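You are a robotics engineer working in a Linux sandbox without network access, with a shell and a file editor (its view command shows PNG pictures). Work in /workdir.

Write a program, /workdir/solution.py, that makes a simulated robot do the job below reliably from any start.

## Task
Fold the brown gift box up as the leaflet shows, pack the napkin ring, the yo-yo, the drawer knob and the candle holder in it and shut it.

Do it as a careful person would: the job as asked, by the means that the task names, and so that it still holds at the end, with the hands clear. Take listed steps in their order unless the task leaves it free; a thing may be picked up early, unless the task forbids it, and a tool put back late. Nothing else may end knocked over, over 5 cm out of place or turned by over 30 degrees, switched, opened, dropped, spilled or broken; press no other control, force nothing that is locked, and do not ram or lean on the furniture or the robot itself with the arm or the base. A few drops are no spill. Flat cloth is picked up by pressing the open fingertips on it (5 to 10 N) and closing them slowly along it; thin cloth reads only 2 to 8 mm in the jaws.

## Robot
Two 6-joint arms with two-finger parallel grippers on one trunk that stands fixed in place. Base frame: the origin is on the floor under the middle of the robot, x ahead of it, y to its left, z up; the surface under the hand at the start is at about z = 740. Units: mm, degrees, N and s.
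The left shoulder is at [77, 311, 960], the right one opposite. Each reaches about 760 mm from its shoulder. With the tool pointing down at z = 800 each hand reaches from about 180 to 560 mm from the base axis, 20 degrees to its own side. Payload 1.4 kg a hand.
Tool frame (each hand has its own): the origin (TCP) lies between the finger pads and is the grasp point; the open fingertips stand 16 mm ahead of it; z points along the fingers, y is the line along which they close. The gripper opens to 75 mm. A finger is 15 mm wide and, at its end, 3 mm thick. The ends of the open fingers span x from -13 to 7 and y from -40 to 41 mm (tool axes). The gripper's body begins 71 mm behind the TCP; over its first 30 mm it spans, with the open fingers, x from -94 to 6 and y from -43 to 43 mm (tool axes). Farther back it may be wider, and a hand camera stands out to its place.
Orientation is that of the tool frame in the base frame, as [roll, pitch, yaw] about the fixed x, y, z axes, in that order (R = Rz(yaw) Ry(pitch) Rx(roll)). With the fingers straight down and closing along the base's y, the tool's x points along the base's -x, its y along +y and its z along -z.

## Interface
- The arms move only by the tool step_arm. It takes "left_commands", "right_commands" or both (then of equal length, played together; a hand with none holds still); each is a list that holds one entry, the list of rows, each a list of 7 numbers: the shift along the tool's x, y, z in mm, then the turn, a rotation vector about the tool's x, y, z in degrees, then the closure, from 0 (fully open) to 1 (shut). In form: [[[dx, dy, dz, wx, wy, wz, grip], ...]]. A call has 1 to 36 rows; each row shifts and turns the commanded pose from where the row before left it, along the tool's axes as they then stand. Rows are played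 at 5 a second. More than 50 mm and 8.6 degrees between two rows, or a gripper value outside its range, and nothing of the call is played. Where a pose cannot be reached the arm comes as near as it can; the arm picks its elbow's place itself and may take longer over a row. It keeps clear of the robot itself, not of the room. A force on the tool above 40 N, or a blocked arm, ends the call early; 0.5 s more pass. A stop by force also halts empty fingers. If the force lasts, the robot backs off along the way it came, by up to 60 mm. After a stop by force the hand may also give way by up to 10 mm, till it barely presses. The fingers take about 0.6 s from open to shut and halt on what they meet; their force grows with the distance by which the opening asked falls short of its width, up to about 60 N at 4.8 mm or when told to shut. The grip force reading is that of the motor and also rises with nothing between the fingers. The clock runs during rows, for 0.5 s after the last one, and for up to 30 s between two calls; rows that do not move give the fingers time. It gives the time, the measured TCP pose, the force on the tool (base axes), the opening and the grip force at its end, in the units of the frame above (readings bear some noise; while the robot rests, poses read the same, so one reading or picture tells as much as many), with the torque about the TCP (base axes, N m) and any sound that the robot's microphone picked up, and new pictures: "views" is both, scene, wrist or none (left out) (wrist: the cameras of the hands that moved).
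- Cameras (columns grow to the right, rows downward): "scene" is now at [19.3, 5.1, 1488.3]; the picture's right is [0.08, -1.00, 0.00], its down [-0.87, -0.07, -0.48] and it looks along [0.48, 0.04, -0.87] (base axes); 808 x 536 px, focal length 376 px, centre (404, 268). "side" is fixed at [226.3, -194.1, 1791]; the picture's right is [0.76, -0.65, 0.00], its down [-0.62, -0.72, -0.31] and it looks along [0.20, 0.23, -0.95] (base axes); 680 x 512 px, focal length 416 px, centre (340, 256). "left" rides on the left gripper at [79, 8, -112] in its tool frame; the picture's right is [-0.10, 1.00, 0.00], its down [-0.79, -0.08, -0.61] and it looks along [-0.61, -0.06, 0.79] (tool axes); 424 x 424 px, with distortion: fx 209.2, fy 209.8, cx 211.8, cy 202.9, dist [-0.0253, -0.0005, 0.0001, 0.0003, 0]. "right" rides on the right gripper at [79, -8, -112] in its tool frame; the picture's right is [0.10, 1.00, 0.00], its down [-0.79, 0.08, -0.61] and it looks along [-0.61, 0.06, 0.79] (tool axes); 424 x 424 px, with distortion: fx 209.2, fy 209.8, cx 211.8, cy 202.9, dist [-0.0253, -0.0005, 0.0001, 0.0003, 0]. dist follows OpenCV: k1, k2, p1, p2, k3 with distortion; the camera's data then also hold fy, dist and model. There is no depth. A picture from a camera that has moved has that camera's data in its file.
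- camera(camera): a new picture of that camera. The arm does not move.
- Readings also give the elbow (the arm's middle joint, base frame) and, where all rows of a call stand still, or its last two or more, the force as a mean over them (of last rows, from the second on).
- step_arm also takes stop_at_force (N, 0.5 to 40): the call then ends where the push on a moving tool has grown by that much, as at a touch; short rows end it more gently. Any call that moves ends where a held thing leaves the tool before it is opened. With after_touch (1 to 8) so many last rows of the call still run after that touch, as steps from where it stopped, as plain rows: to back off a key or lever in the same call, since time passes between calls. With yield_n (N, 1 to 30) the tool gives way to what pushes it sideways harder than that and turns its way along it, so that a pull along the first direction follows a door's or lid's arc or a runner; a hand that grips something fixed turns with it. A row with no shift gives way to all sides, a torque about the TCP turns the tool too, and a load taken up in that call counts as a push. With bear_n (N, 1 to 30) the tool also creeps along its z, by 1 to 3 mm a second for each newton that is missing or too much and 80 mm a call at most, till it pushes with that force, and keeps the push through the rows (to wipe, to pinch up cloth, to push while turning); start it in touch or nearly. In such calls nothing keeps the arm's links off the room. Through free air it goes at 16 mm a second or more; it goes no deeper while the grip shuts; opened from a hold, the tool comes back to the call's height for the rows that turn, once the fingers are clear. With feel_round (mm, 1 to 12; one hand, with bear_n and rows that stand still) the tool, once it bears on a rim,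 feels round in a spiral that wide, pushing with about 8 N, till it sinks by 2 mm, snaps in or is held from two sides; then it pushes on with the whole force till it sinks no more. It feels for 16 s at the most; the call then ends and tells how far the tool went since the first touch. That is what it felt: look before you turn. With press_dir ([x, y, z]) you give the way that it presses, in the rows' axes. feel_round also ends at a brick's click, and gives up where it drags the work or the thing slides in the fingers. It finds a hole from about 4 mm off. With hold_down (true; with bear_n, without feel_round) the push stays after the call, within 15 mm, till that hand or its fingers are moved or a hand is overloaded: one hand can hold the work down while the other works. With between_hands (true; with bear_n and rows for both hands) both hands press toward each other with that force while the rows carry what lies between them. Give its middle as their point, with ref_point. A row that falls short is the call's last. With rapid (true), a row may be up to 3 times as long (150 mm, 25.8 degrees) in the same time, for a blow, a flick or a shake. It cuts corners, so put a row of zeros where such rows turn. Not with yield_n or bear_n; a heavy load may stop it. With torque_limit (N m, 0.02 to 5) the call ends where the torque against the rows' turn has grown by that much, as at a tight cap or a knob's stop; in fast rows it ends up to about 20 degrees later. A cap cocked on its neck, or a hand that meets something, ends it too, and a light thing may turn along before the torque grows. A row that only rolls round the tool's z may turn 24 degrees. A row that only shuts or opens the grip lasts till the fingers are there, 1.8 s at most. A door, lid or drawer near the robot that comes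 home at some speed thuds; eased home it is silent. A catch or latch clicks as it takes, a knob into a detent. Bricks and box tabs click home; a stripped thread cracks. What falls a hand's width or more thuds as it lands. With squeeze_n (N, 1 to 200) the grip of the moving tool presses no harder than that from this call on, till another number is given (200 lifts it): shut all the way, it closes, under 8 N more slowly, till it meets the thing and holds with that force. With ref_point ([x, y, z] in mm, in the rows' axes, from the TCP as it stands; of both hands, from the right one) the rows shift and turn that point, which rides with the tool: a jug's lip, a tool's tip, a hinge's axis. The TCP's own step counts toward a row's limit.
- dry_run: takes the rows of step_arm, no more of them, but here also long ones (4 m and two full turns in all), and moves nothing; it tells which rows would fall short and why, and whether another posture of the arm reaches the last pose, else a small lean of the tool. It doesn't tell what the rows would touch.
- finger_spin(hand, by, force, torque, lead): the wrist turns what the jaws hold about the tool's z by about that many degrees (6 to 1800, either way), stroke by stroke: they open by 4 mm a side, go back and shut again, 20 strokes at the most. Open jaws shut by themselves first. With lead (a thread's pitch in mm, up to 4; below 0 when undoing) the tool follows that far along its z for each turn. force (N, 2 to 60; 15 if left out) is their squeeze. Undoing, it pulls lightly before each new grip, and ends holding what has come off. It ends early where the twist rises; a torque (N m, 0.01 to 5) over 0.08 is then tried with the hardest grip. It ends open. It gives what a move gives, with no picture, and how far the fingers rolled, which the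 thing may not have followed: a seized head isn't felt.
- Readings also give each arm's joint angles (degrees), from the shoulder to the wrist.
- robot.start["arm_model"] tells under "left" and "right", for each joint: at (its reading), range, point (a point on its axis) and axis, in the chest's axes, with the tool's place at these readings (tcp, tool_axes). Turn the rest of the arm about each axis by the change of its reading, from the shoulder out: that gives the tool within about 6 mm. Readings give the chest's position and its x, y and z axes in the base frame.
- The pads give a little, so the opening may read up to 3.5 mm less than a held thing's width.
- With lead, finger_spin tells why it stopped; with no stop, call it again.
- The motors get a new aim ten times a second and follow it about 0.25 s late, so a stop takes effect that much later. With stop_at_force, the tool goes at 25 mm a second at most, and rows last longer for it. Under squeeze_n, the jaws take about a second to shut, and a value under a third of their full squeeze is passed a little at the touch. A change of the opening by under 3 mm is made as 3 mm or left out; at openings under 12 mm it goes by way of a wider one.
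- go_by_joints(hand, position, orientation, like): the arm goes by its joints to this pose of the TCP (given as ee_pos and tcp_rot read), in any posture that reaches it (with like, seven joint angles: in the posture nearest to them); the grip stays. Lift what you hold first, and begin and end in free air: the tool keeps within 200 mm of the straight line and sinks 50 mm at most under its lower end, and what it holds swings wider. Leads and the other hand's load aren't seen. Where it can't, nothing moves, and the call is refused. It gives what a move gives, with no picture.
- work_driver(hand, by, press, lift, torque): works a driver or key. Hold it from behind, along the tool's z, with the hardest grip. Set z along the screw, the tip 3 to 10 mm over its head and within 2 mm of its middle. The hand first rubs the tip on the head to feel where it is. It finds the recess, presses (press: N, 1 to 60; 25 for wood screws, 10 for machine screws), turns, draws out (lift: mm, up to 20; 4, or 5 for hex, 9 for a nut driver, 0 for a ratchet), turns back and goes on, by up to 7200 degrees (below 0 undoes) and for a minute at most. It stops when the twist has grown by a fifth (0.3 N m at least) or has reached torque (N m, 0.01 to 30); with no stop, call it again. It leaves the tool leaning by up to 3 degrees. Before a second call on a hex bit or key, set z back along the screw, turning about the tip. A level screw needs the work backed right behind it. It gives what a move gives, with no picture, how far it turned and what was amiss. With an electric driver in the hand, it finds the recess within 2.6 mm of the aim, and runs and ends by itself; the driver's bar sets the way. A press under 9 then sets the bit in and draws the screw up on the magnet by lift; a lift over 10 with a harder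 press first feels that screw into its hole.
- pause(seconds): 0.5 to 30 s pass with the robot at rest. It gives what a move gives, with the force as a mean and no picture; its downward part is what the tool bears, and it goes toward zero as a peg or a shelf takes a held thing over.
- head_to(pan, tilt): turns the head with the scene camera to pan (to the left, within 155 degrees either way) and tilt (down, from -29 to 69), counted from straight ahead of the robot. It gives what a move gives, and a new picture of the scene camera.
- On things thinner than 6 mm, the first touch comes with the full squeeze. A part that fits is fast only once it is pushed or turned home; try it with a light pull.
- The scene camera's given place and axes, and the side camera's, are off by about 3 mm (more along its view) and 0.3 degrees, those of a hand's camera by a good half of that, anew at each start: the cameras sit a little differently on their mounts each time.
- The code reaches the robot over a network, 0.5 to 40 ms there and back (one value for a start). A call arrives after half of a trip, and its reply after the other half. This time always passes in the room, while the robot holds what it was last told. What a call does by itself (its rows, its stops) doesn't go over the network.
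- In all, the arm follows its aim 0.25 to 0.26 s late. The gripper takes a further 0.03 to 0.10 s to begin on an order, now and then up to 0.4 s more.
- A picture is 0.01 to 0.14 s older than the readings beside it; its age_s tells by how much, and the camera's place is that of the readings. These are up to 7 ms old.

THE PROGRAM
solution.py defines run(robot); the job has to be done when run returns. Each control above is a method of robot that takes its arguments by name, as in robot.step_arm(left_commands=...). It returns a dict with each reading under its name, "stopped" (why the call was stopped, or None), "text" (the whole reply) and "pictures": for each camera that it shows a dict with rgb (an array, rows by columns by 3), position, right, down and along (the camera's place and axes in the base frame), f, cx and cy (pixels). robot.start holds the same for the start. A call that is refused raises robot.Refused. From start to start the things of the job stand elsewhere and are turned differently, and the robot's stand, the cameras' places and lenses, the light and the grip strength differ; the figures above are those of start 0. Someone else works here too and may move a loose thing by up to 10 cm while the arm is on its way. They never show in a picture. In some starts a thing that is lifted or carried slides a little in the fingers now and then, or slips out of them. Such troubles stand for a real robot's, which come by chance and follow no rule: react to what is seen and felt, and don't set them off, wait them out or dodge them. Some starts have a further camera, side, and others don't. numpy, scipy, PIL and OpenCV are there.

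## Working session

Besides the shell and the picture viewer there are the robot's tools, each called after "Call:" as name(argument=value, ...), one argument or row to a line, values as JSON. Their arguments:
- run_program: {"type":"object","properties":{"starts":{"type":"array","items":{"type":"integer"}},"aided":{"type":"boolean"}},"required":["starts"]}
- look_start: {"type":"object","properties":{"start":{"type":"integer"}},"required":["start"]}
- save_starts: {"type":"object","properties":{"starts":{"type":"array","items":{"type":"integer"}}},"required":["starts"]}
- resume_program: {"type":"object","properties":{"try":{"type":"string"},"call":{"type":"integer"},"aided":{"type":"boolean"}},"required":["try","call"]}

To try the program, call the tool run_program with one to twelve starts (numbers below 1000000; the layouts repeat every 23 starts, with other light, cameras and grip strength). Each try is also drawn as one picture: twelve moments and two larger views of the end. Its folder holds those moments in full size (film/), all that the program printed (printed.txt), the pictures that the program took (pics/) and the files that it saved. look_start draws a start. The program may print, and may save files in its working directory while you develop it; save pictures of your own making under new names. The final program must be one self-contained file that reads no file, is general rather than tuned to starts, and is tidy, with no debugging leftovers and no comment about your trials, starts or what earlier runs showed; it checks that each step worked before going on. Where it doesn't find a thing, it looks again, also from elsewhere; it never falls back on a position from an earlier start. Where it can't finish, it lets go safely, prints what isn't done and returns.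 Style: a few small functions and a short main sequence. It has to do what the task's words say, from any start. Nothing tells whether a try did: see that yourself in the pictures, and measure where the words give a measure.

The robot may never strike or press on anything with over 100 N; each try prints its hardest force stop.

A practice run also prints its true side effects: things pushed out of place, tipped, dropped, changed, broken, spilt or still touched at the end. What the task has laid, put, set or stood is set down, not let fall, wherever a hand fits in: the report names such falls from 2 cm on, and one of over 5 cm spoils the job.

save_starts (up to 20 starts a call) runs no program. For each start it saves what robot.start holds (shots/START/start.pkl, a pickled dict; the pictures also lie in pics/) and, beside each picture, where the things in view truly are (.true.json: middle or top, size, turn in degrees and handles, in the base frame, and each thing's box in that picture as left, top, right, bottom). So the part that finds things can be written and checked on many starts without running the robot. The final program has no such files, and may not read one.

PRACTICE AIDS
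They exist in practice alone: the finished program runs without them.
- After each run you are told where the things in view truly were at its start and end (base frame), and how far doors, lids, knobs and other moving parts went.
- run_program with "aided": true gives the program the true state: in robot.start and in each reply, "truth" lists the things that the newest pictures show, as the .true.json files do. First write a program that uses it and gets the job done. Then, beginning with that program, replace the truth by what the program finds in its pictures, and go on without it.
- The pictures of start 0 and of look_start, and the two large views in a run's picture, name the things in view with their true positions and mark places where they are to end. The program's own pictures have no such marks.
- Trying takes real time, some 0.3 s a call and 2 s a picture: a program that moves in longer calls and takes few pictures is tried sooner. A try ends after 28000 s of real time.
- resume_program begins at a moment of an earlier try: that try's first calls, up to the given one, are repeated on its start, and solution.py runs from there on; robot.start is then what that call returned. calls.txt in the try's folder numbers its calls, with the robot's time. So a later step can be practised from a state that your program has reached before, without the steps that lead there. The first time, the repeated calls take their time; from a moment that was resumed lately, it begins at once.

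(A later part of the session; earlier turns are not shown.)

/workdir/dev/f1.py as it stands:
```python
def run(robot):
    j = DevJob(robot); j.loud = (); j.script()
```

```bash
cd /workdir && cat src/b_eye.py src/d_run.py
```

```text
# ---------------------------------------------------------------- the cameras

HALF_OUTLINE = [(70.5, 256.7), (82, 220), (87, 220), (87, 212.7), (124, 198.7), (124, 153.5), (121, 146.7),
                (113, 131.7), (100, 117.7), (95, 113.7), (95, 111.7), (125, 111.7), (135, 93), (135, 58.2),
                (136.5, 58.2), (136.5, -58.2), (135, -58.2), (135, -96.5), (125.5, -116.3), (95, -116.3),
                (95, -106.5), (88.3, -106.5), (88.3, -113.5), (85.7, -155.3), (67, -155.3), (66, -158.6),
                (35, -158.6), (34, -155.3)]
OUTLINE = np.array(HALF_OUTLINE + [(-x, y) for x, y in HALF_OUTLINE[::-1]])
GAZES = [(-15, 58), (10, 58), (-3, 64)]
MOUNT = {hand: (np.array([79.2, 7.7 * s, -112.1]), rot(Z, 90 + 5.58 * s) @ rot(X, -37.78)) for hand, s in SIDE.items()}


def band(near, far, near_width, far_width):
    return [(near_width, near), (far_width, far), (-far_width, far), (-near_width, near)][::1 if far > near else -1]


# Each panel's parent and its corners, anticlockwise from one end of its hinge to the other.
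PANELS = {"floor": (None, band(-61.5, 61.5, 91.5, 91.5)),
          "front wall": ("floor", band(-61.5, -106.5, 93, 93)),
          "wall top": ("front wall", band(-106.5, -113.5, 88.3, 88.3)),
          "inner wall": ("wall top", band(-113.5, -156, 88.3, 85.7)),
          "back wall": ("floor", band(61.5, 106.5, 93, 93)),
          "lid": ("back wall", band(106.5, 220, 87, 87)),
          "flap": ("lid", band(220, 256.7, 82, 70.5))}
PANELS.update({f"{hand} {name}": (parent.format(hand), [(-s * x, y) for x, y in corners[::-s]])
               for hand, s in SIDE.items() for name, parent, corners in (
    ("side", "floor", [(91.5, -58.2), (136.5, -58.2), (136.5, 58.2), (91.5, 58.2)]),
    ("back ear", "{} side", [(135, 58.2), (135, 93), (125, 111.7), (95, 111.7), (95, 58.2)]),
    ("front ear", "{} side", [(95, -58.2), (95, -116.3), (125.5, -116.3), (135, -96.5), (135, -58.2)]),
    ("wing", "lid", [(87, 111), (100, 117.7), (113, 131.7), (124, 153.5), (124, 198.7), (87, 212.7)]))})


@lru_cache(4096)
def slab(name, *angles):
    """The corners of both faces of a panel, its own hinge and those of its parents being at these angles."""
    points = np.array([(x, y, z) for x, y in PANELS[name][1] for z in (0, 3.0)])
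    for angle in angles:
        name, corners = PANELS[name]
        a, b = np.array([(*corners[0], 1.5), (*corners[-1], 1.5)])
        points = a + (points - a) @ rot((a - b) / np.linalg.norm(a - b), -angle)
    return points


def chain(name, folds):
    return (folds[name], *chain(PANELS[name][0], folds)) if PANELS[name][0] else ()


def ramp(value, low, high):
    return np.clip((value - low) / (high - low), 0, 1)


def border(polygon, step=4):
    """Points along the longer edges of a clockwise polygon, and the outward normals there."""
    points, normals = [], []
    for a, b in zip(polygon, np.roll(polygon, -1, 0)):
        length = np.linalg.norm(b - a)
        if length >= 9:
            t = (b - a) / length
            for d in np.linspace(2.5, length - 2.5, max(2, int(length / step))):
                points.append([*(a + d * t), 0])
                normals.append([-t[1], t[0], 0])
    return np.array(points), np.array(normals)


class Picture:
    def __init__(self, data):
        self.data, self.position = data, np.array(data["position"], float)
        self.axes = Rotation.from_matrix(np.c_[data["right"], data["down"], data["along"]]).as_matrix()
        rgb = cv2.GaussianBlur(data["rgb"].astype("f4"), (0, 0), 0.7) + 4
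        self.tan = np.log(rgb[..., 1] / rgb[..., 2]) + 0.25 * np.log(rgb[..., 1])
        self.colour = np.log(rgb) @ np.array([[1, 0, 0], [-1, 1, 1], [0, -1, 0]], "f4")  # red, yellow, light
        self.dark = cv2.dilate((rgb.max(2) < 70).astype("u1"), np.ones((5, 5)))

    def mount(self, hand, q, shift):
        """Place the camera on a hand whose true joint angles are q."""
        p, R = forward(hand, q)
        self.position, self.axes = p + np.r_[shift[:2], 0] + R @ MOUNT[hand][0], R @ MOUNT[hand][1]
        return self

    def project(self, points):
        c, d = self.data, (points - self.position) @ self.axes
        xy = d[..., :2] / np.maximum(d[..., 2:], 1)
        r2 = np.minimum((xy * xy).sum(-1, keepdims=True), 4)
        k1, k2 = c.get("dist", (0, 0))[:2]
        return xy * (1 + r2 * (k1 + r2 * k2)) * (c["f"], c.get("fy", c["f"])) + (c["cx"], c["cy"])

    def outline(self, box, reach):
        """Points of the flat blank's rim, the pixels where the rim is seen near them, and its normals there."""
        points, normals = border(OUTLINE)
        points, normals = points @ box.R.T + box.origin, normals @ box.R.T
        points[:, 2] += 3 * (((self.position - points) * normals).sum(1) < 0)
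        uv = self.project(points)
        n = (self.project(points + np.cross(normals, Z)) - uv)[:, ::-1] * (-1, 1)
        n *= (np.sign(((self.project(points + normals) - uv) * n).sum(1)) / np.linalg.norm(n, axis=1))[:, None]
        offsets = np.arange(-reach - 1, reach + 1.01, 0.25)
        grid = (uv[:, None] + offsets[:, None] * n[:, None] - 0.5).astype("f4")
        profile = cv2.remap(self.tan, grid, None, cv2.INTER_LINEAR)
        fall = profile[:, :-8] - profile[:, 8:]
        fall[cv2.remap(self.dark, grid, None, cv2.INTER_NEAREST, borderValue=1)[:, 4:-4] > 0] = 0
        seen = fall.max(1) > 0.08
        return points[seen], (uv + offsets[4:-4][fall.argmax(1), None] * n)[seen], n[seen]

    def misfit(self, points, pixels, normals):
        return ((self.project(points) - pixels) * normals).sum(1)


def refine(arm, picture, box):
    """Refine the arm's joint offsets, and its shift against the head's view, by its hand's picture of the flat blank."""
    def mounted(picture, q, errors):
        return picture.mount(arm.hand, q + errors[:6], errors[6:])

    q, tries, spread = arm.bent(), [], np.r_[np.full(6, 2), 5, 3]
    for guess in [(0,) * 4] if arm.views else [(0,) * 4, (0, 1, -2, 3), (0, -1, 2, -2)]:
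        errors = np.r_[arm.offset, arm.shift[:2]] + np.pad(guess, (0, 4))
        for reach in (30, 20, 12, 8, 5, 3, 3):
            rim = mounted(picture, q, errors).outline(box, reach)
            fit = least_squares(lambda e: np.r_[mounted(picture, q, e).misfit(*rim), e / spread / 1.5], errors,
                                loss="cauchy", f_scale=max(0.5, reach / 5), max_nfev=10)
            errors = fit.x
        tries.append(((abs(fit.fun) < 0.7).sum(), errors, rim))
    matched, errors, rim = max(tries, key=lambda each: each[0])
    if matched > 60:
        arm.views.append((picture, q, rim))
        errors = least_squares(lambda e: np.concatenate([mounted(p, q, e).misfit(*rim) / 10 for p, q, rim in arm.views]
                                                        + [e / spread]), errors, loss="soft_l1", f_scale=2).x
        arm.offset, arm.shift[:2] = errors[:6], errors[6:]
        arm.way = Way(arm.point(), arm.pose()[1], arm.way.gap)


class TopView:
    """A picture redrawn as a map of a level plane, one pixel a millimetre, in colours relative to the table's."""

    def __init__(self, picture, low, high, height):
        self.low, self.eye, self.height = np.array(low, float), picture.position, TABLE + height
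        x, y = np.meshgrid(np.arange(low[0], high[0]), np.arange(low[1], high[1]))
        pixels = picture.project(np.dstack([x, y, np.full(x.shape, self.height)])).astype("f4") - 0.5
        colour = cv2.remap(picture.colour, pixels, None, cv2.INTER_LINEAR)
        sample = colour[::5, ::5][colour[::5, ::5, 2] > 3.9]
        counts, edges = np.histogram(sample[:, 0] + sample[:, 1], 40, (0.14, 0.54))
        usual = edges[np.convolve(counts, np.hanning(9), "same").argmax()]
        self.colour = colour - np.median(sample[abs(sample[:, 0] + sample[:, 1] - usual) < 0.06], 0)
        self.warm = self.colour[..., 0] + self.colour[..., 1]
        self.grey = np.maximum(ramp(-self.warm, 0.1, 0.2), colour[..., 2] < 1)

    def pixels(self, points):
        share = (self.eye[2] - self.height) / (self.eye[2] - points[..., 2:])
        return self.eye[:2] + (points - self.eye)[..., :2] * share - self.low

    def draw(self, box, folds):
        """How warm the box would look: 1 on level panels and more on steep ones."""
        canvas = np.zeros(self.warm.shape, "u1")
        for points in sorted((slab(name, *chain(name, folds)) for name in PANELS), key=lambda p: p[:, 2].mean()):
            hull = cv2.convexHull((16 * self.pixels(box.origin + points @ box.R.T)).astype("i4"))
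            cv2.fillConvexPoly(canvas, hull, 100 + 25 * ramp(np.hypot(*(points[1] - points[0])[:2]), 1.2, 2.7), cv2.LINE_AA, 4)
        return canvas


class BoxView(TopView):
    """Finds the box by the card's colour."""

    def __init__(self, picture):
        super().__init__(picture, (80, -560), (880, 480), 3)
        card = ramp(self.warm / np.clip(np.median(self.warm[self.warm > 0.14]), 0.16, 0.35), 0.3, 0.7).astype("f4")
        core = cv2.erode(card, np.ones((7, 7))) * (self.warm < 0.45) + 1e-4
        level = cv2.blur(self.warm * core, (71, 71)) / cv2.blur(core, (71, 71))
        self.card = card * (1 + 0.25 * ramp(self.warm - level, 0.005, 0.045))
        self.weight = (1 - 0.6 * self.grey).astype("f4")

    def agreement(self, box, folds):
        """The share of the box's outline that has card just inside it and none just outside."""
        shape = (self.draw(box, folds) > 50).astype("u1")
        inside, outside = (cv2.distanceTransform(s, cv2.DIST_L2, 3) for s in (shape, 1 - shape))
        inside, outside = self.card[(abs(inside - 5) < 1) & (self.grey < 0.5)], self.card[abs(outside - 5) < 1]
        return min(np.r_[inside > 0.5, 0].mean(), np.r_[outside < 0.6, 0].mean())

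    def search(self, folds):
        """The pose anywhere on the table at which the box covers the most card."""
        card, found = ((np.minimum(self.card, 1) - 0.5) * self.weight ** 2).astype("f4"), []
        small = np.pad(cv2.resize(card, None, fx=0.25, fy=0.25, interpolation=cv2.INTER_AREA), 20)
        near = np.array([400, -50])
        for yaw in range(0, 360, 5):
            shape = (self.draw(Frame(*near, yaw), folds)[2::4, 2::4] > 50).astype("u1")
            x, y, w, h = cv2.boundingRect(shape)
            _, best, _, corner = cv2.minMaxLoc(cv2.matchTemplate(small, shape[y:y + h, x:x + w].astype("f4"), cv2.TM_CCORR))
            found.append((best, *(near + 4 * (np.array(corner) - (x + 20, y + 20))), yaw))
        return Frame(*max(found)[1:])

    def find(self, box, folds, doubt):
        """The agreement, pose and folds of the box: near where it was last seen, else anywhere."""
        fits = [self.fit(box, folds, doubt)] if box else []
        if not fits or self.agreement(*fits[0]) < 0.93:
            fits.append(self.fit(self.search(folds), folds, doubt))
        return max(((self.agreement(*fit), *fit) for fit in fits), key=lambda each: each[0])

    def fit(self, box, folds, doubt):
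        """The pose and the hinges' angles that explain the picture best; doubt tells how far each may be off."""
        x, y = (box.at(0, 50)[:2] - self.low).astype(int)
        part = np.s_[max(y - 260, 0):y + 260, max(x - 260, 0):x + 260]
        start, spread = np.array([0.0, 0, 0, *(folds[name] for name in doubt)]), np.array([50, 50, 20, *doubt.values()])

        def state(p):
            return box.sub(*p[:3]), {**folds, **dict(zip(doubt, p[3:]))}

        def misfit(p, blur):
            error = (self.draw(*state(p))[part] / np.float32(100) - self.card[part]) * self.weight[part]
            error = cv2.resize(error, None, fx=0.5, fy=0.5, interpolation=cv2.INTER_AREA)
            return np.r_[cv2.GaussianBlur(error, (0, 0), blur / 2).ravel() / 2, (p - start) / spread]

        p = start.copy()
        for blur in (10, 10, 6, 6, 4, 3, 2, 2):
            for k in np.flatnonzero(spread[3:] > 20) + 3 if blur in (6,) else ():
                p[k] = min(range(0, 121, 10), key=lambda a: (misfit(np.r_[p[:k], a, p[k + 1:]], 3) ** 2).sum())
            steps = np.diag(np.r_[0.5, 0.5, 0.2, np.ones(len(doubt))] * blur)
            slopes = np.array([misfit(p + d, blur) - misfit(p - d, blur) for d in steps]) / 2
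            p = p - steps @ np.linalg.solve(slopes @ slopes.T, slopes @ misfit(p, blur))
        return state(p)


def disc(outer, inner=-1):
    r = np.hypot(*np.mgrid[-outer:outer + 1, -outer:outer + 1])
    kernel = ((inner < r) & (r <= outer)).astype("f4")
    return kernel / kernel.sum()


# A thing's height of middle; how its reddest, least yellow, darkest and lightest parts look against the table.
LOOKS = {"napkin ring": (15, 0.25, 0.03, -1.2, -0.43), "yo-yo": (15, -0.13, 0.19, 0.12, 0.42),
         "drawer knob": (19, 0.15, -0.11, -0.88, -0.13), "candle holder": (9, -0.12, 0.18, -0.53, 0.31)}


class ThingView(TopView):
    """Finds the small round things."""

    def __init__(self, picture, low=(140, -620), high=(800, 560)):
        super().__init__(picture, low, high, 14)
        light = self.colour[..., 2]
        usual = median_filter(cv2.blur(light * (self.grey < 0.5), (3, 9))[::8], (19, 1))
        self.light = light - cv2.resize(usual, light.shape[::-1])
        odd = np.maximum(ramp(self.warm, 0.1, 0.2), ramp(abs(self.light), 0.18, 0.32)).astype("f4")
        self.odd = cv2.morphologyEx(odd, cv2.MORPH_CLOSE, (disc(5) > 0).astype("u1"))
        self.foreign = cv2.blur(self.grey, (13, 13)) > 0.8

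    def on_table(self, box, folds, tolerance=3.5):
        covered = self.foreign | (cv2.dilate(self.draw(box, folds), np.ones((9, 9))) > 50)
        odd = self.odd * ~covered
        around = 1 - cv2.filter2D(1 - np.maximum(odd, covered), -1, disc(44, 36), borderType=cv2.BORDER_CONSTANT)
        return self.name(odd, cv2.filter2D(odd, -1, disc(17)) - around, tolerance)

    def vacancy(self, place):
        """How bare the table is round a place; all bare places are as good as each other."""
        x, y = np.round(self.pixels(place + 14 * Z)).astype(int)
        return -max((self.odd[y - 40:y + 41, x - 40:x + 41] * disc(40)).sum(), 0.03)

    def name(self, odd, score, tolerance):
        """Where the things are that look most like the blobs with the best scores."""
        places, costs, index = [], [], np.indices(odd.shape, "f4")[::-1]
        while score.max() > 0.45 and len(places) < 10:
            _, best, _, (x, y) = cv2.minMaxLoc(score)
            cv2.circle(score, (x, y), 38, 0, -1)
            part, centre = np.s_[..., max(y - 50, 0):y + 50, max(x - 50, 0):x + 50], np.array([x, y])
            for _ in range(5):
                r = np.hypot(*(index[part] - centre[:, None, None]))
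                weight = odd[part] * (r < 34)
                centre = (index[part] * weight).sum((1, 2)) / weight.sum()
            red, yellow, _ = self.colour[part[1:]][r < 17].T
            look = np.r_[np.percentile(red - yellow, 85), np.percentile(yellow, 15), np.percentile(self.light[part][r < 17], (10, 90))]
            places.append(self.low + centre)
            doubt = 5 * (1 - best) + 1.5 * ramp(abs(places[-1][1]), 430, 490)  # the floor shows past the table's ends
            costs.append([np.linalg.norm((look - known[1:]) / (0.055, 0.06, 0.3, 0.3)) + doubt for known in LOOKS.values()])
        found = {}
        for blob, k in zip(*linear_sum_assignment(np.minimum(np.reshape(costs, (-1, 4)), tolerance))):
            if costs[blob][k] < tolerance:
                name, (height, *_) = list(LOOKS.items())[k]
                share = (self.eye[2] - TABLE - height) / (self.eye[2] - self.height)
                found[name] = np.r_[self.eye[:2] + (places[blob] - self.eye[:2]) * share, TABLE]
        return found


class Scene:
    """What the cameras have shown of the box and of the things."""

    def __init__(self, hands):
        self.hands, self.box, self.things, self.view, self.table = hands, None, {}, None, None
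        self.folds, self.loose = dict.fromkeys(list(PANELS)[1:], 0), set()

    def picture(self, camera):
        picture = Picture(self.hands.robot.camera(camera=camera)["pictures"][camera])
        if camera in SIDE:
            arm = self.hands.arm[camera]
            picture.mount(camera, arm.bent() + arm.offset, arm.shift)
        return picture

    def look(self, expected=()):
        """Take the hands away and see where everything is; the hinges that were worked should be at these angles."""
        self.hands.clear()
        self.folds.update(expected)
        self.loose.update(expected)
        doubt = {name: 100 if name in expected else 4 for name in PANELS if name in self.loose}
        for pan, tilt in GAZES:
            picture = self.picture("scene")
            agreement, box, folds = BoxView(picture).find(self.box, self.folds, doubt)
            if agreement > 0.75:
                self.box, self.folds, self.view, self.table = box, folds, picture, ThingView(picture)
                self.things = self.table.on_table(box, folds)
                return
            self.hands.robot.head_to(pan=pan, tilt=tilt)
        raise Failed("the box is not to be seen")

    def find(self, name):
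        """Where a thing lies on the table; the hands' cameras look where the head's cannot."""
        for x, y in ((255, 200), (255, 450), (430, 420)):
            for hand in SIDE:
                if name not in self.things:
                    self.hands.move(hand, [Way(np.array([x, y * SIDE[hand], TABLE + 180]), tool(180), 75)])
                    for camera in (hand, "scene"):
                        self.things = {**ThingView(self.picture(camera)).on_table(self.box, self.folds), **self.things}
                    self.hands.withdraw(hand)
        if name not in self.things:
            raise Failed(f"the {name} is not to be seen")
        return self.things[name]

    def edges_inside(self):
        """How sharply the colour changes over the box's floor, one pixel a millimetre."""
        x, y = np.meshgrid(np.arange(-90, 91), np.arange(-60, 61))
        pixels = self.view.project(self.box.origin + np.dstack([x, y, np.full(x.shape, 20)]) @ self.box.R.T)
        inside = cv2.remap(self.view.colour, pixels.astype("f4") - 0.5, None, cv2.INTER_LINEAR)
        return np.linalg.norm(np.dstack(np.gradient(inside, axis=(0, 1))), axis=2)

    def newcomer(self, before):
        """Where in the box a thing lies that was not among the edges seen before, if there is one."""
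        new = ramp(self.edges_inside() - cv2.dilate(before, np.ones((5, 5))), 0, 0.06) ** 2
        score = cv2.filter2D(new, -1, disc(27) + disc(27, 22) / 3, borderType=cv2.BORDER_CONSTANT)
        if score.max() > 0.2:
            return np.argwhere(score > 0.9 * score.max()).mean(0)[::-1] - (90, 60)


def run(robot):
    job = Job(Hands(robot))
    steps = {"laying the blank out": job.lay_out,
             "raising the sides": job.raise_sides,
             "turning the ears in": job.turn_ears_in,
             "locking the front wall": job.lock_front,
             "folding the lid's wings and flap": job.fold_lid,
             "packing the things": job.pack_things,
             "shutting the lid": job.shut_lid}
    for done, step in enumerate(steps.values()):
        try:
            step()
        except (Failed, robot.Refused) as trouble:
            with suppress(Failed, robot.Refused):
                job.hands.recover()
            print(f"Stopped: {trouble}. Not done: {', '.join(list(steps)[done:])}.")
            return
    print("The box is folded, packed and shut.")
```

```bash
cd /workdir && cat src/z_dev.py src/y_job.py dev/guard.py sm.py; ./mk.sh dev/f1.py
```

```text
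# ================= development rig (not part of the final program)
import pickle, glob, os
LOG = open('log.txt', 'w')
np.set_printoptions(precision=0, suppress=True, linewidth=200)
def log(*a): print(*a, file=LOG, flush=True)
BALLS = [((0, 0, 12), 6, 1), ((-10, 0, -20), 16, 1), ((-25, 0, -48), 24, 1)] + [((x, y, -78), 22, 0) for x in (-15, -44, -72) for y in (-22, 22)] + [((-44, 0, z), 32, 0) for z in (-110, -140, -170)] + [((84, 0, -118), 22, 0), ((20, 0, -105), 12, 0), ((50, 0, -105), 12, 0)]
BALLS += [((x, y * k, z), r, 0) for x, y, z, r in ((-88, 50, -64, 12), (12, 46, -60, 10), (-40, 52, -70, 14), (-64, 50, -68, 12), (-14, 50, -66, 12)) for k in (1, -1)]
def balls(hand, q, gap):
    p, R = forward(hand, q); out = [[*(p + R @ (np.array(c) + [0, s * f * gap / 2, 0])), r] for c, r, f in BALLS for s in ((-1, 1) if f else (1,))]
    R = rot(Z, -SIDE[hand] * q[0]); p = np.array([60, 300 * SIDE[hand], 960]) + R @ (20, 0, 0)
    for bend, link, bs in ((q[1], (0, 0, 264), []), (q[2] - 90, (245, 0, 60), [(-121, 0, 14, 52)]), (q[3], (74, 0, 0), [(7, 0, 67, 34), (-26, 0, 66, 34), (-60, 0, 9, 47)])):
        R = R @ rot(Y, bend); p = p + R @ link; out += [[*(p + R @ b[:3]), b[3]] for b in bs]
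    return np.array(out)
LEAF = Frame(565, 25, -85)
def leaflet(A):
    L = LEAF.local(A[:, :3]); return (np.hypot(np.maximum(L[:, 0], 0), np.maximum(np.maximum(L[:, 2] * .578 - L[:, 1] * .816, 0), L[:, 2] - 265)) - A[:, 3]).min()
class Counter:
    def __init__(s, robot): s.robot = robot; s.k = 0; s.start = s.last = robot.start; s.Refused = getattr(robot, 'Refused', Exception)
    def __getattr__(s, a):
        f = getattr(s.robot, a)
        def call(**kw):
            r = f(**kw); s.k += 1
            s.reply = r
            if 'clock' in r: s.last = r
            return r
        return call
class Virtual:
    def __init__(s, n): s.start = pickle.load(open(f'/workdir/shots/{n}/start.pkl', 'rb')); s.n = n
class DevHands(Hands):
    verbose = 1; quiet = True
    def __init__(s, robot):
        s.virtual = isinstance(robot, Virtual)
        if 'left_ee_pos' in robot.start: super().__init__(Counter(robot))
        else: s.robot = Counter(robot)
    def play(s, ways, speed=35, wait=2, **limits):
        import sys
        f = sys._getframe(1); names = []
        while f and len(names) < 2:
            if f.f_code.co_name not in ('move', 'm', 'play'): names.append(f.f_code.co_name)
            f = f.f_back
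        if s.virtual:
            for hand, ws in ways.items():
                arm, oth = s.arm[hand], s.arm[OTHER[hand]]
                st = arm.steps(ws, max(speed, 25)); m = min((10 - arm.strain([w]), i) for i, w in enumerate(st)); d = lf = 999
                O = balls(oth.hand, oth.goal, oth.way.gap)
                for w in st:
                    arm.rows(w); A = balls(hand, arm.goal, w.gap)
                    if len(ways) == 1: d = min(d, (np.linalg.norm(A[:, None, :3] - O[None, :, :3], axis=2) - A[:, 3:] - O[:, 3]).min())
                    lf = min(lf, leaflet(A))
                arm.q = arm.goal + FLEX * arm.lead + BACKLASH * arm.sense
                s.worst = np.minimum(getattr(s, 'worst', 99), (m[0], d, lf))
                if s.verbose and (m[0] < 6 or d < 5 or lf < 10):
                    w = st[m[1]]; log('!!', hand[0], '<'.join(names), f'room {m[0]:.0f} arms {d:.0f} leaf {lf:.0f}', w.at, inverse(hand, w.at - w.R @ w.tip, w.R))
            return
        h0 = len(s.heard); B = s.job.box or FOLDING_POSE; ok = True
        try: super().play(ways, speed, wait, **limits)
        except Failed as e: ok = False; err = e
        extra = [l for l in s.heard[h0:].replace('clock', '\nclock').split('\n') if l and not l.startswith(('left_', 'right_', 'chest', 'head', 'clock', 'stops so far')) and 'joints allow' not in l]
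        if extra: log('   TEXT', names, extra)
        for hand, ws in ways.items():
            arm, w = s.arm[hand], ws[-1]
            if not ok or (not s.quiet and names[0] not in ('hover', 'rise', 'travel', 'withdraw', 'crank', 'touch', 'steer')):
                log(f"{s.robot.last['clock']:.0f}", hand[0], '<'.join(names), B.local(arm.point(w.tip)), 'e', (arm.point(w.tip) - w.at) @ B.R, 'F', np.array(s.robot.last[hand + '_wrist_force']) @ B.R, f'w{arm.width:.1f}', '' if ok else 'STOP')
        if not ok: raise err
        if names[0] in ('hover', 'withdraw', 'calibrate', 'rise') and wait >= 2:
            for hand in ways:
                a = s.arm[hand]
                if not a.way.push.any():
                    with open('free.txt', 'a') as f: print(int(hand == 'left'), ['hover', 'withdraw', 'calibrate', 'rise'].index(names[0]), *np.round(np.r_[a.q, a.aim, a.sense, a.goal], 3).tolist(), file=f)
        if not s.quiet and names[0] in getattr(s.job, 'film', {}): s.job.snap(*s.job.film[names[0]])
    def hover(s, hand, way, speed=35):
        super().hover(hand, way, speed); e = s.arm[hand].error()
        if not s.virtual and np.linalg.norm(e) > 5: log("   hover error", hand[0], e @ s.job.box.R)
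    def crank(s, hand, path, start, end):
        tr = []
        def p(a, f):
            if f and not s.virtual:
                tip = s.arm[hand].point(); r = min(range(start, end + 1), key=lambda a: np.linalg.norm(path(a, 0).at - tip))
                t = path(0, 0).at - path(180, 0).at; t[2] = 0; t = cs(r)[0] * t / np.linalg.norm(t) + cs(r)[1] * Z
                tr.append(f'{r}{(tip - path(r, 0).at) @ t:+.0f}:{f:.0f}')
            return path(a, f)
        f = super().crank(hand, p, start, end)
        if not s.quiet or getattr(s, 'cranks', 0) or max(abs(int(re.search(r'[+-]\d+', x)[0])) for x in tr or ['+0']) > 6 or len(tr) > 30: log('   crank', *tr)
        return f
    def steer(s, ways, *a, **k):
        k0 = s.robot.k; super().steer(ways, *a, **k)
        if not s.quiet: log('   steer', s.robot.k - k0, *[f'{h[0]} e {s.arm[h].error() @ s.job.box.R} push {s.arm[h].way.push @ s.job.box.R}' for h in ways])
    def touch(s, hand, way, force):
        super().touch(hand, way, force)
        if not s.quiet: log('   height', hand[0], round(s.arm[hand].shift[2], 1))
class Dev:
    """mixin: truth, snapshots, marks"""
    n = 0
    def note(s, r):
        t = r.get('truth') or []
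        t = t['things'] if isinstance(t, dict) else t
        seen = {x['name'].replace('brown gift box ', '').replace('brown gift ', '').replace('lid wing', 'wing').replace('lid flap', 'flap'): x for x in t}
        s.T = {**getattr(s, 'T', {}), **seen}; return seen
    def snap(s, *cams):
        for c in cams:
            s.picture(c); log(f'   #{s.n - 1}', ' '.join(f"{ab(n)}={t['now']:.0f}" for n, t in sorted(s.seen.items()) if 'now' in t and abs(t['now']) > 1.5))
    def mark(s, name):
        log('MARK', name, 'call', s.hands.robot.k); s.save(name)
    def save(s, name):
        pickle.dump({'job': {k: v for k, v in s.__dict__.items() if k not in ('hands', 'robot', 'box', 'table', 'view', 'empty', 'loud', 'film')}, 'box': (*s.box.origin[:2], s.box.yaw), 'k': s.hands.robot.k,
                     'arms': {h: {**a.__dict__, 'way': tuple(a.way), 'views': []} for h, a in s.hands.arm.items()}}, open(f'mark_{name}.pkl', 'wb'))
    def load(s, run, name):
        d = pickle.load(open(glob.glob(f'/workdir/runs/{run}*/mark_{name}.pkl')[0], 'rb'))
        d['job'].pop('loud', 0); s.__dict__.update(d['job']); s.box = Frame(*d['box']); s.n = 0; s.hands.robot.k = d['k']; s.hands.arm = {}; s.hands.heard = ''; s.hands.lost = set(); s.hands.robot.last = {'clock': 0}
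        for h, a in d['arms'].items():
            s.hands.arm[h] = Arm.__new__(Arm); s.hands.arm[h].__dict__.update({**a, 'way': Way(*a['way'])})
ab = lambda n: ''.join(w[0] for w in n.split()).upper() if n != 'lid' else 'LID'

class DevJob(Dev, Job):
    STEPS = ['lay_out', 'raise_sides', 'turn_ears_in', 'lock_front', 'fold_lid', 'pack_things', 'shut_lid']
    def __init__(s, robot):
        Job.__init__(s, DevHands(robot)); s.hands.job = s; s.T = {}; s.bias = None
    def picture(s, camera):
        p = Job.picture(s, camera); r = s.hands.robot.reply
        s.seen = s.note(r); pickle.dump({**r, 'mount': (p.position, p.axes)}, open(f'snap{s.n:03d}_{camera}.pkl', 'wb')); s.n += 1
        return p
    def look(s, expected=()):
        Job.look(s, expected); T = s.seen; b = T.get('box'); out = [f'#{s.n - 1}', np.r_[s.box.origin[:2], s.box.yaw]]
        if b:
            e = np.r_[s.box.origin[:2] - b['centre'][:2], wrap(s.box.yaw - b['yaw'])]
            if s.bias is None: s.bias = e; out.append('bias')
            else: e = e - s.bias
            out.append('(%.1f %.1f %.1f)' % tuple(e) + (f" TILT {b['tilt']}" if b['tilt'] > 1 else ''))
        for n, a in s.folds.items():
            t = T.get(n, {}).get('now')
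            if n in expected or (t is not None and abs(t - a) > 9): out.append(f"{ab(n)}={a:.0f}" + (f"/{t:.0f}" if t is not None else ''))
        for n in LOOKS:
            if n in s.things and n in T and np.linalg.norm(s.things[n][:2] - T[n]['centre'][:2]) > 16: out.append(f"!{ab(n)} {s.things[n][:2]}/{T[n]['centre']}")
            if n in T and T[n]['tilt'] > 10: out.append(f"{ab(n)} tilt {T[n]['tilt']}")
        out.append('[' + ' '.join(ab(n) for n in s.things) + ']')
        log('  ', *out)
    def attempt(s, action, expected=()):
        f = getattr(action, 'func', action); s.hands.quiet = f.__name__ not in getattr(s, 'loud', ())
        log(f"{s.hands.robot.last['clock']:.0f}s c{s.hands.robot.k}", f.__name__, *[a for a in getattr(action, 'args', ()) if not isinstance(a, Frame)]); LOG.flush()
        s.save(f'c{s.hands.robot.k}')
        def act():
            try: action()
            except Failed as e: log('   TROUBLE', e); raise
        return Job.attempt(s, act, expected)
    def calibrate(s):
        Job.calibrate(s)
        for h, a in s.hands.arm.items(): log('   calib', h[0], [len(v[2][0]) for v in a.views[-4:]], np.round(a.offset, 1).tolist(), a.shift)
    def newcomer(s, before):
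        f = Job.newcomer(s, before); log('   in', f); return f
    def pick(s, hand, place, R):
        if s.hands.virtual: return s.hands.hover(hand, grasp(place, 22, R, 75))
        Job.pick(s, hand, place, R); a = s.hands.arm[hand]
        t = min((np.array(s.T[n]['centre'][:2]) for n in LOOKS if n in s.T), key=lambda c: np.linalg.norm(c - place[:2]), default=None)
        log('   picked', hand[0], a.way.at[:2], 'true', t, f'tilt {np.degrees(np.arccos(min(1, -R[2, 2]))):.0f} w{a.width:.0f}')
    def script(s, frm=None, to=None):
        for n in s.STEPS[s.STEPS.index(frm) + 1 if frm else 0:s.STEPS.index(to) + 1 if to else None]:
            getattr(s, n)(); s.mark(n)

_run = run
def run(robot):
    try: _run(robot)
    except Failed as e:
        import traceback; log('FAILED', e, [f.name for f in traceback.extract_tb(e.__traceback__)][2:-1])
#!/usr/bin/env python3
# compact summary of the logs of a run: one line per attempt
import sys, glob, re
run = sys.argv[1] if len(sys.argv) > 1 else sorted(glob.glob('/workdir/runs/*'))[-1].split('/')[-1][:3]
for d in sorted(glob.glob(f'/workdir/runs/{run}*')):
    out = []
    for l in open(d + '/log.txt'):
        l = re.sub(r'\s+', ' ', l).strip().replace('[ ', '[').replace('. ', ' ').replace('.]', ']')
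        m = re.match(r'(\d+)s c(\d+) (.*)', l)
        if m: out.append(f"| c{m[2]} " + m[3].replace('crease_', 'cr_').replace('fold_', '').replace(' left', ' L').replace(' right', ' R').replace('napkin ', '').replace('drawer ', '').replace(' holder', '')); continue
        if l.startswith('#'):
            e = re.search(r'\((.*?)\)', l); big = e and max(abs(float(x)) * k for x, k in zip(e[1].split(), (1, 1, 2.5))) > 3.5
            rest = re.sub(r'^#\d+ \[.*?\] (\(.*?\)|bias)|\[[A-Z ]*\]$', '', l).strip()
            out.append((l.split()[0] + ' ' if rest or big else '') + (e[0] if big else '') + rest); continue
        if l.startswith(('MARK', 'hover error')) or 'click' in l and 'stopped' not in l: 
            if 'click' in l: out.append('click')
            if l.startswith('hover error') and max(map(abs, map(float, re.findall(r'-?\d+', l)))) > 8: out.append(l)
            continue
        if l.startswith('calib'):
            if min(map(int, re.findall(r'\d+', l)[:4])) < 70: out.append(l[:34])
            continue
        if l.startswith('picked'): out.append(' '.join(l.split()[-3:]).replace('tilt 0 ', '')); continue
        out.append(l)
    print(d.split('/')[-1], re.sub(' +', ' ', ' '.join(out)), '\n')
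```

Call:
run_program(
  starts=[5,7,13,21],
  aided=true,
)

```text
start 5: the program ran to its end; ended at 1160 s after 614 calls; force stops 0; side effects: none; picture: runs/120_start5/film.png
truly, at the start (base frame, mm): brown gift box middle [337.0, 38.0, 741.0], turned -73.0 degrees; napkin ring middle [250.0, 224.0, 754.0], turned 79.0 degrees; brown gift box inside top [338.0, 39.0, 743.0], turned -73.0 degrees; yo-yo middle [374.0, 356.0, 754.0], turned -119.0 degrees; drawer knob middle [444.0, -117.0, 753.0], turned -161.0 degrees; candle holder middle [281.0, -197.0, 753.0], turned -131.0 degrees; brown gift box left side middle [303.0, 147.0, 741.0], turned to 0.0 degrees (shut 90.0, open 0.0); brown gift box left back ear middle [383.0, 172.0, 741.0], turned to 0.0 degrees (shut 90.0, open 0.0); brown gift box right front ear middle [288.0, -96.0, 741.0], turned to -0.0 degrees (shut 90.0, open 0.0); brown gift box front wall middle [256.0, 13.0, 741.0], turned to -0.0 degrees (shut 90.0, open 0.0); brown gift box wall top middle [232.0, 5.0, 741.0], turned to -0.0 degrees (shut 90.0, open 0.0); brown gift box inner wall middle [207.0, -2.0, 741.0], turned to 0.0 degrees (shut 90.0, open 0.0); brown gift box right side middle [371.0, -71.0, 741.0], turned to 0.0 degrees (shut 90.0, open 0.0); brown gift box left front ear middle [220.0, 121.0, 741.0], turned to -0.0 degrees (shut 90.0, open 0.0); brown gift box left lid wing middle [465.0, 186.0, 741.0], turned to 0.0 degrees (shut 90.0, open 0.0); brown gift box back wall middle [417.0, 63.0, 741.0], turned to -0.0 degrees (shut 90.0, open 0.0)
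truly, at the end (base frame, mm): brown gift box middle [345.0, -3.0, 741.0], turned -180.0 degrees; napkin ring middle [330.0, 17.0, 757.0], turned 28.0 degrees; brown gift box inside top [345.0, -4.0, 743.0], turned -180.0 degrees; yo-yo middle [295.0, -14.0, 757.0], turned -74.0 degrees; candle holder middle [367.0, -25.0, 756.0], turned -171.0 degrees; brown gift box wall top middle [344.0, 56.0, 787.0], turned to 89.8 degrees (shut 90.0, open 0.0); brown gift box back wall middle [345.0, -65.0, 764.0], turned to 87.3 degrees (shut 90.0, open 0.0); brown gift box right back ear middle [279.0, -62.0, 764.0], turned to 89.3 degrees (shut 90.0, open 0.0); brown gift box front wall middle [344.0, 59.0, 764.0], turned to 89.3 degrees (shut 90.0, open 0.0); brown gift box right front ear middle [281.0, 55.0, 764.0], turned to 89.6 degrees (shut 90.0, open 0.0); brown gift box inner wall middle [344.0, 52.0, 764.0], turned to 89.3 degrees (shut 90.0, open 0.0); brown gift box lid flap middle [344.0, 48.0, 766.0], turned to 85.9 degrees (shut 90.0, open 0.0); brown gift box left back ear middle [411.0, -61.0, 764.0], turned to 89.3 degrees (shut 90.0, open 0.0); brown gift box left front ear middle [407.0, 56.0, 764.0], turned to 89.6 degrees (shut 90.0, open 0.0); box leaflet middle [710.0, 379.0, 873.0], turned -72.0 degrees; brown gift box lid middle [345.0, -10.0, 785.0], turned to 93.7 degrees (shut 90.0, open 0.0)
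truly, parts that move: brown gift box left side turns from 90 (shut) to 0 (open) degrees: 0 at the start, -0.1 to 139.4 on the way, 89.1 at the end; brown gift box left back ear turns from 90 (shut) to 0 (open) degrees: 0 at the start, -10.2 to 168.3 on the way, 89.3 at the end; brown gift box right front ear turns from 90 (shut) to 0 (open) degrees: -0 at the start, -11.8 to 161.5 on the way, 89.6 at the end; brown gift box front wall turns from 90 (shut) to 0 (open) degrees: -0 at the start, -0 to 89.8 on the way, 89.3 at the end; brown gift box wall top turns from 90 (shut) to 0 (open) degrees: -0 at the start, -0 to 97.9 on the way, 89.8 at the end; brown gift box inner wall turns from 90 (shut) to 0 (open) degrees: 0 at the start, 0 to 107.9 on the way, 89.3 at the end; brown gift box right side turns from 90 (shut) to 0 (open) degrees: 0 at the start, -0.1 to 140.3 on the way, 89.3 at the end; brown gift box left front ear turns from 90 (shut) to 0 (open) degrees: -0 at the start, -10.2 to 160 on the way, 89.6 at the end
Trouble: an arm was stopped

start 7: the program ran to its end; ended at 1258 s after 695 calls; force stops 0; side effects: none; picture: runs/120_start7/film.png
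truly, at the start (base frame, mm): brown gift box middle [462.0, -139.0, 741.0], turned -79.0 degrees; napkin ring middle [344.0, 166.0, 754.0], turned 171.0 degrees; brown gift box inside top [463.0, -139.0, 743.0], turned -79.0 degrees; yo-yo middle [488.0, 110.0, 754.0], turned -29.0 degrees; drawer knob middle [591.0, -323.0, 753.0], turned 5.0 degrees; candle holder middle [499.0, -349.0, 753.0], turned -103.0 degrees; brown gift box inner wall middle [329.0, -166.0, 741.0], turned to 0.0 degrees (shut 90.0, open 0.0); brown gift box right front ear middle [399.0, -268.0, 741.0], turned to -0.0 degrees (shut 90.0, open 0.0); brown gift box left front ear middle [354.0, -45.0, 741.0], turned to -0.0 degrees (shut 90.0, open 0.0); brown gift box wall top middle [354.0, -161.0, 741.0], turned to -0.0 degrees (shut 90.0, open 0.0); brown gift box front wall middle [379.0, -156.0, 741.0], turned to -0.0 degrees (shut 90.0, open 0.0); brown gift box left side middle [439.0, -28.0, 741.0], turned to 0.0 degrees (shut 90.0, open 0.0); brown gift box right side middle [484.0, -251.0, 741.0], turned to 0.0 degrees (shut 90.0, open 0.0); brown gift box left back ear middle [521.0, -11.0, 741.0], turned to 0.0 degrees (shut 90.0, open 0.0); brown gift box right back ear middle [566.0, -235.0, 741.0], turned to 0.0 degrees (shut 90.0, open 0.0); brown gift box back wall middle [544.0, -123.0, 741.0], turned to -0.0 degrees (shut 90.0, open 0.0)
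truly, at the end (base frame, mm): brown gift box middle [351.0, 1.0, 741.0], turned -178.0 degrees; napkin ring middle [339.0, 16.0, 757.0], turned 119.0 degrees; brown gift box inside top [351.0, 0.0, 743.0], turned -178.0 degrees; yo-yo middle [302.0, -14.0, 757.0], turned 19.0 degrees; drawer knob middle [393.0, 23.0, 756.0], turned -79.0 degrees; candle holder middle [376.0, -16.0, 756.0], turned -147.0 degrees; brown gift box wall top middle [350.0, 60.0, 787.0], turned to 90.6 degrees (shut 90.0, open 0.0); brown gift box back wall middle [353.0, -61.0, 764.0], turned to 87.3 degrees (shut 90.0, open 0.0); brown gift box right back ear middle [287.0, -59.0, 764.0], turned to 89.4 degrees (shut 90.0, open 0.0); brown gift box front wall middle [349.0, 63.0, 764.0], turned to 89.3 degrees (shut 90.0, open 0.0); brown gift box right front ear middle [286.0, 58.0, 764.0], turned to 89.6 degrees (shut 90.0, open 0.0); brown gift box inner wall middle [350.0, 56.0, 764.0], turned to 88.5 degrees (shut 90.0, open 0.0); brown gift box lid flap middle [350.0, 51.0, 765.0], turned to 85.3 degrees (shut 90.0, open 0.0); brown gift box left front ear middle [413.0, 61.0, 764.0], turned to 89.6 degrees (shut 90.0, open 0.0); brown gift box left back ear middle [419.0, -55.0, 764.0], turned to 89.4 degrees (shut 90.0, open 0.0); brown gift box lid middle [351.0, -6.0, 785.0], turned to 94.3 degrees (shut 90.0, open 0.0)
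truly, parts that move: brown gift box inner wall turns from 90 (shut) to 0 (open) degrees: 0 at the start, 0 to 107.9 on the way, 88.5 at the end; brown gift box right front ear turns from 90 (shut) to 0 (open) degrees: -0 at the start, -14.4 to 160.9 on the way, 89.6 at the end; brown gift box left front ear turns from 90 (shut) to 0 (open) degrees: -0 at the start, -20.2 to 162.8 on the way, 89.6 at the end; brown gift box wall top turns from 90 (shut) to 0 (open) degrees: -0 at the start, -0 to 97.2 on the way, 90.6 at the end; brown gift box front wall turns from 90 (shut) to 0 (open) degrees: -0 at the start, -0 to 90.5 on the way, 89.3 at the end; brown gift box left side turns from 90 (shut) to 0 (open) degrees: 0 at the start, -0.1 to 143.7 on the way, 89.2 at the end; brown gift box right side turns from 90 (shut) to 0 (open) degrees: 0 at the start, -0.1 to 141.5 on the way, 89.5 at the end; brown gift box left back ear turns from 90 (shut) to 0 (open) degrees: 0 at the start, -20.2 to 165.7 on the way, 89.4 at the end
Trouble: a thing is no longer where it was

start 13: the program ran to its end; ended at 1409 s after 752 calls; force stops 0; side effects: none; picture: runs/120_start13/film.png
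truly, at the start (base frame, mm): brown gift box middle [426.0, -241.0, 741.0], turned 86.0 degrees; napkin ring middle [550.0, -31.0, 754.0], turned 88.0 degrees; brown gift box inside top [425.0, -241.0, 743.0], turned 86.0 degrees; yo-yo middle [536.0, 98.0, 754.0], turned 177.0 degrees; drawer knob middle [673.0, -316.0, 753.0], turned 163.0 degrees; candle holder middle [380.0, -446.0, 753.0], turned -84.0 degrees; brown gift box left lid wing middle [253.0, -331.0, 741.0], turned to 0.0 degrees (shut 90.0, open 0.0); brown gift box left back ear middle [334.0, -348.0, 741.0], turned to 0.0 degrees (shut 90.0, open 0.0); brown gift box lid middle [264.0, -228.0, 741.0], turned to -0.0 degrees (shut 90.0, open 0.0); brown gift box back wall middle [342.0, -234.0, 741.0], turned to -0.0 degrees (shut 90.0, open 0.0); brown gift box left side middle [418.0, -355.0, 741.0], turned to 0.0 degrees (shut 90.0, open 0.0); brown gift box lid flap middle [189.0, -223.0, 741.0], turned to -0.0 degrees (shut 90.0, open 0.0); brown gift box right lid wing middle [269.0, -125.0, 741.0], turned to 0.0 degrees (shut 90.0, open 0.0); brown gift box left front ear middle [504.0, -361.0, 741.0], turned to -0.0 degrees (shut 90.0, open 0.0); brown gift box right back ear middle [352.0, -121.0, 741.0], turned to 0.0 degrees (shut 90.0, open 0.0); brown gift box front wall middle [510.0, -247.0, 741.0], turned to -0.0 degrees (shut 90.0, open 0.0)
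truly, at the end (base frame, mm): brown gift box middle [334.0, -12.0, 741.0], turned -179.0 degrees; napkin ring middle [317.0, 8.0, 757.0], turned 68.0 degrees; brown gift box inside top [334.0, -14.0, 743.0], turned -179.0 degrees; yo-yo middle [282.0, -24.0, 757.0], turned -115.0 degrees; drawer knob middle [376.0, 15.0, 756.0], turned 24.0 degrees; candle holder middle [354.0, -36.0, 756.0], turned -134.0 degrees; brown gift box back wall middle [335.0, -75.0, 764.0], turned to 87.2 degrees (shut 90.0, open 0.0); brown gift box right back ear middle [268.0, -72.0, 764.0], turned to 89.3 degrees (shut 90.0, open 0.0); brown gift box left back ear middle [401.0, -70.0, 764.0], turned to 89.3 degrees (shut 90.0, open 0.0); brown gift box wall top middle [333.0, 46.0, 787.0], turned to 88.4 degrees (shut 90.0, open 0.0); brown gift box front wall middle [333.0, 50.0, 764.0], turned to 89.3 degrees (shut 90.0, open 0.0); brown gift box right front ear middle [270.0, 45.0, 764.0], turned to 89.6 degrees (shut 90.0, open 0.0); brown gift box inner wall middle [333.0, 42.0, 765.0], turned to 90.7 degrees (shut 90.0, open 0.0); brown gift box lid flap middle [333.0, 38.0, 768.0], turned to 86.5 degrees (shut 90.0, open 0.0); brown gift box left front ear middle [396.0, 47.0, 764.0], turned to 89.6 degrees (shut 90.0, open 0.0); brown gift box lid middle [334.0, -19.0, 786.0], turned to 93.0 degrees (shut 90.0, open 0.0)
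truly, parts that move: brown gift box left lid wing turns from 90 (shut) to 0 (open) degrees: 0 at the start, 0 to 172 on the way, 102 at the end; brown gift box left back ear turns from 90 (shut) to 0 (open) degrees: 0 at the start, -27.8 to 165 on the way, 89.3 at the end; brown gift box lid turns from 90 (shut) to 0 (open) degrees: -0 at the start, -0.9 to 93 on the way, 93 at the end; brown gift box back wall turns from 90 (shut) to 0 (open) degrees: -0 at the start, -0.2 to 90.5 on the way, 87.2 at the end; brown gift box left side turns from 90 (shut) to 0 (open) degrees: 0 at the start, 0 to 146.4 on the way, 89.1 at the end; brown gift box lid flap turns from 90 (shut) to 0 (open) degrees: -0 at the start, -0 to 107 on the way, 86.5 at the end; brown gift box right lid wing turns from 90 (shut) to 0 (open) degrees: 0 at the start, 0 to 172 on the way, 97.7 at the end; brown gift box left front ear turns from 90 (shut) to 0 (open) degrees: -0 at the start, -27.8 to 162.4 on the way, 89.6 at the end

start 21: the program ran to its end; ended at 1197 s after 642 calls; force stops 1, the hardest at 40 N; side effects: none; picture: runs/120_start21/film.png
truly, at the start (base frame, mm): brown gift box middle [390.0, -171.0, 741.0], turned -105.0 degrees; napkin ring middle [578.0, 11.0, 754.0], turned 1.0 degrees; brown gift box inside top [391.0, -172.0, 743.0], turned -105.0 degrees; yo-yo middle [322.0, 119.0, 754.0], turned -9.0 degrees; drawer knob middle [320.0, -382.0, 753.0], turned -176.0 degrees; candle holder middle [575.0, -422.0, 753.0], turned -13.0 degrees; brown gift box right front ear middle [276.0, -259.0, 741.0], turned to -0.0 degrees (shut 90.0, open 0.0); brown gift box left front ear middle [336.0, -39.0, 741.0], turned to -0.0 degrees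 (shut 90.0, open 0.0); brown gift box right side middle [360.0, -282.0, 741.0], turned to 0.0 degrees (shut 90.0, open 0.0); brown gift box inner wall middle [259.0, -136.0, 741.0], turned to -0.0 degrees (shut 90.0, open 0.0); brown gift box wall top middle [284.0, -142.0, 741.0], turned to -0.0 degrees (shut 90.0, open 0.0); brown gift box front wall middle [308.0, -149.0, 741.0], turned to -0.0 degrees (shut 90.0, open 0.0); brown gift box left side middle [420.0, -61.0, 741.0], turned to 0.0 degrees (shut 90.0, open 0.0); brown gift box right back ear middle [441.0, -303.0, 741.0], turned to 0.0 degrees (shut 90.0, open 0.0); brown gift box back wall middle [471.0, -193.0, 741.0], turned to -0.0 degrees (shut 90.0, open 0.0); brown gift box left back ear middle [500.0, -83.0, 741.0], turned to 0.0 degrees (shut 90.0, open 0.0)
truly, at the end (base frame, mm): brown gift box middle [340.0, -7.0, 741.0], turned -178.0 degrees; napkin ring middle [325.0, 9.0, 757.0], turned -26.0 degrees; brown gift box inside top [340.0, -9.0, 743.0], turned -178.0 degrees; yo-yo middle [287.0, -18.0, 757.0], turned 33.0 degrees; drawer knob middle [380.0, 11.0, 756.0], turned 125.0 degrees; candle holder middle [361.0, -32.0, 756.0], turned -68.0 degrees; brown gift box back wall middle [341.0, -70.0, 764.0], turned to 87.3 degrees (shut 90.0, open 0.0); brown gift box wall top middle [338.0, 51.0, 787.0], turned to 89.9 degrees (shut 90.0, open 0.0); brown gift box left back ear middle [407.0, -64.0, 764.0], turned to 89.3 degrees (shut 90.0, open 0.0); brown gift box front wall middle [338.0, 54.0, 764.0], turned to 89.3 degrees (shut 90.0, open 0.0); brown gift box right front ear middle [275.0, 49.0, 764.0], turned to 89.6 degrees (shut 90.0, open 0.0); brown gift box inner wall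 middle [338.0, 47.0, 764.0], turned to 89.2 degrees (shut 90.0, open 0.0); brown gift box lid flap middle [338.0, 43.0, 766.0], turned to 85.9 degrees (shut 90.0, open 0.0); brown gift box left front ear middle [401.0, 53.0, 764.0], turned to 89.6 degrees (shut 90.0, open 0.0); brown gift box lid middle [340.0, -14.0, 786.0], turned to 93.7 degrees (shut 90.0, open 0.0); brown gift box right lid wing middle [255.0, -14.0, 769.0], turned to 98.9 degrees (shut 90.0, open 0.0)
truly, parts that move: brown gift box right front ear turns from 90 (shut) to 0 (open) degrees: -0 at the start, -15.8 to 161.5 on the way, 89.6 at the end; brown gift box left front ear turns from 90 (shut) to 0 (open) degrees: -0 at the start, -12.3 to 164.9 on the way, 89.6 at the end; brown gift box right side turns from 90 (shut) to 0 (open) degrees: 0 at the start, -0.1 to 142 on the way, 89.3 at the end; brown gift box inner wall turns from 90 (shut) to 0 (open) degrees: -0 at the start, -0 to 107.7 on the way, 89.2 at the end; brown gift box wall top turns from 90 (shut) to 0 (open) degrees: -0 at the start, -0 to 91.5 on the way, 89.9 at the end; brown gift box front wall turns from 90 (shut) to 0 (open) degrees: -0 at the start, -0 to 90.6 on the way, 89.3 at the end; brown gift box left side turns from 90 (shut) to 0 (open) degrees: 0 at the start, -0.1 to 140.5 on the way, 89.2 at the end; brown gift box right back ear turns from 90 (shut) to 0 (open) degrees: 0 at the start, -15.8 to 164.2 on the way, 89.3 at the end
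Trouble: an arm was stopped
Trouble: a thing is no longer where it was
```

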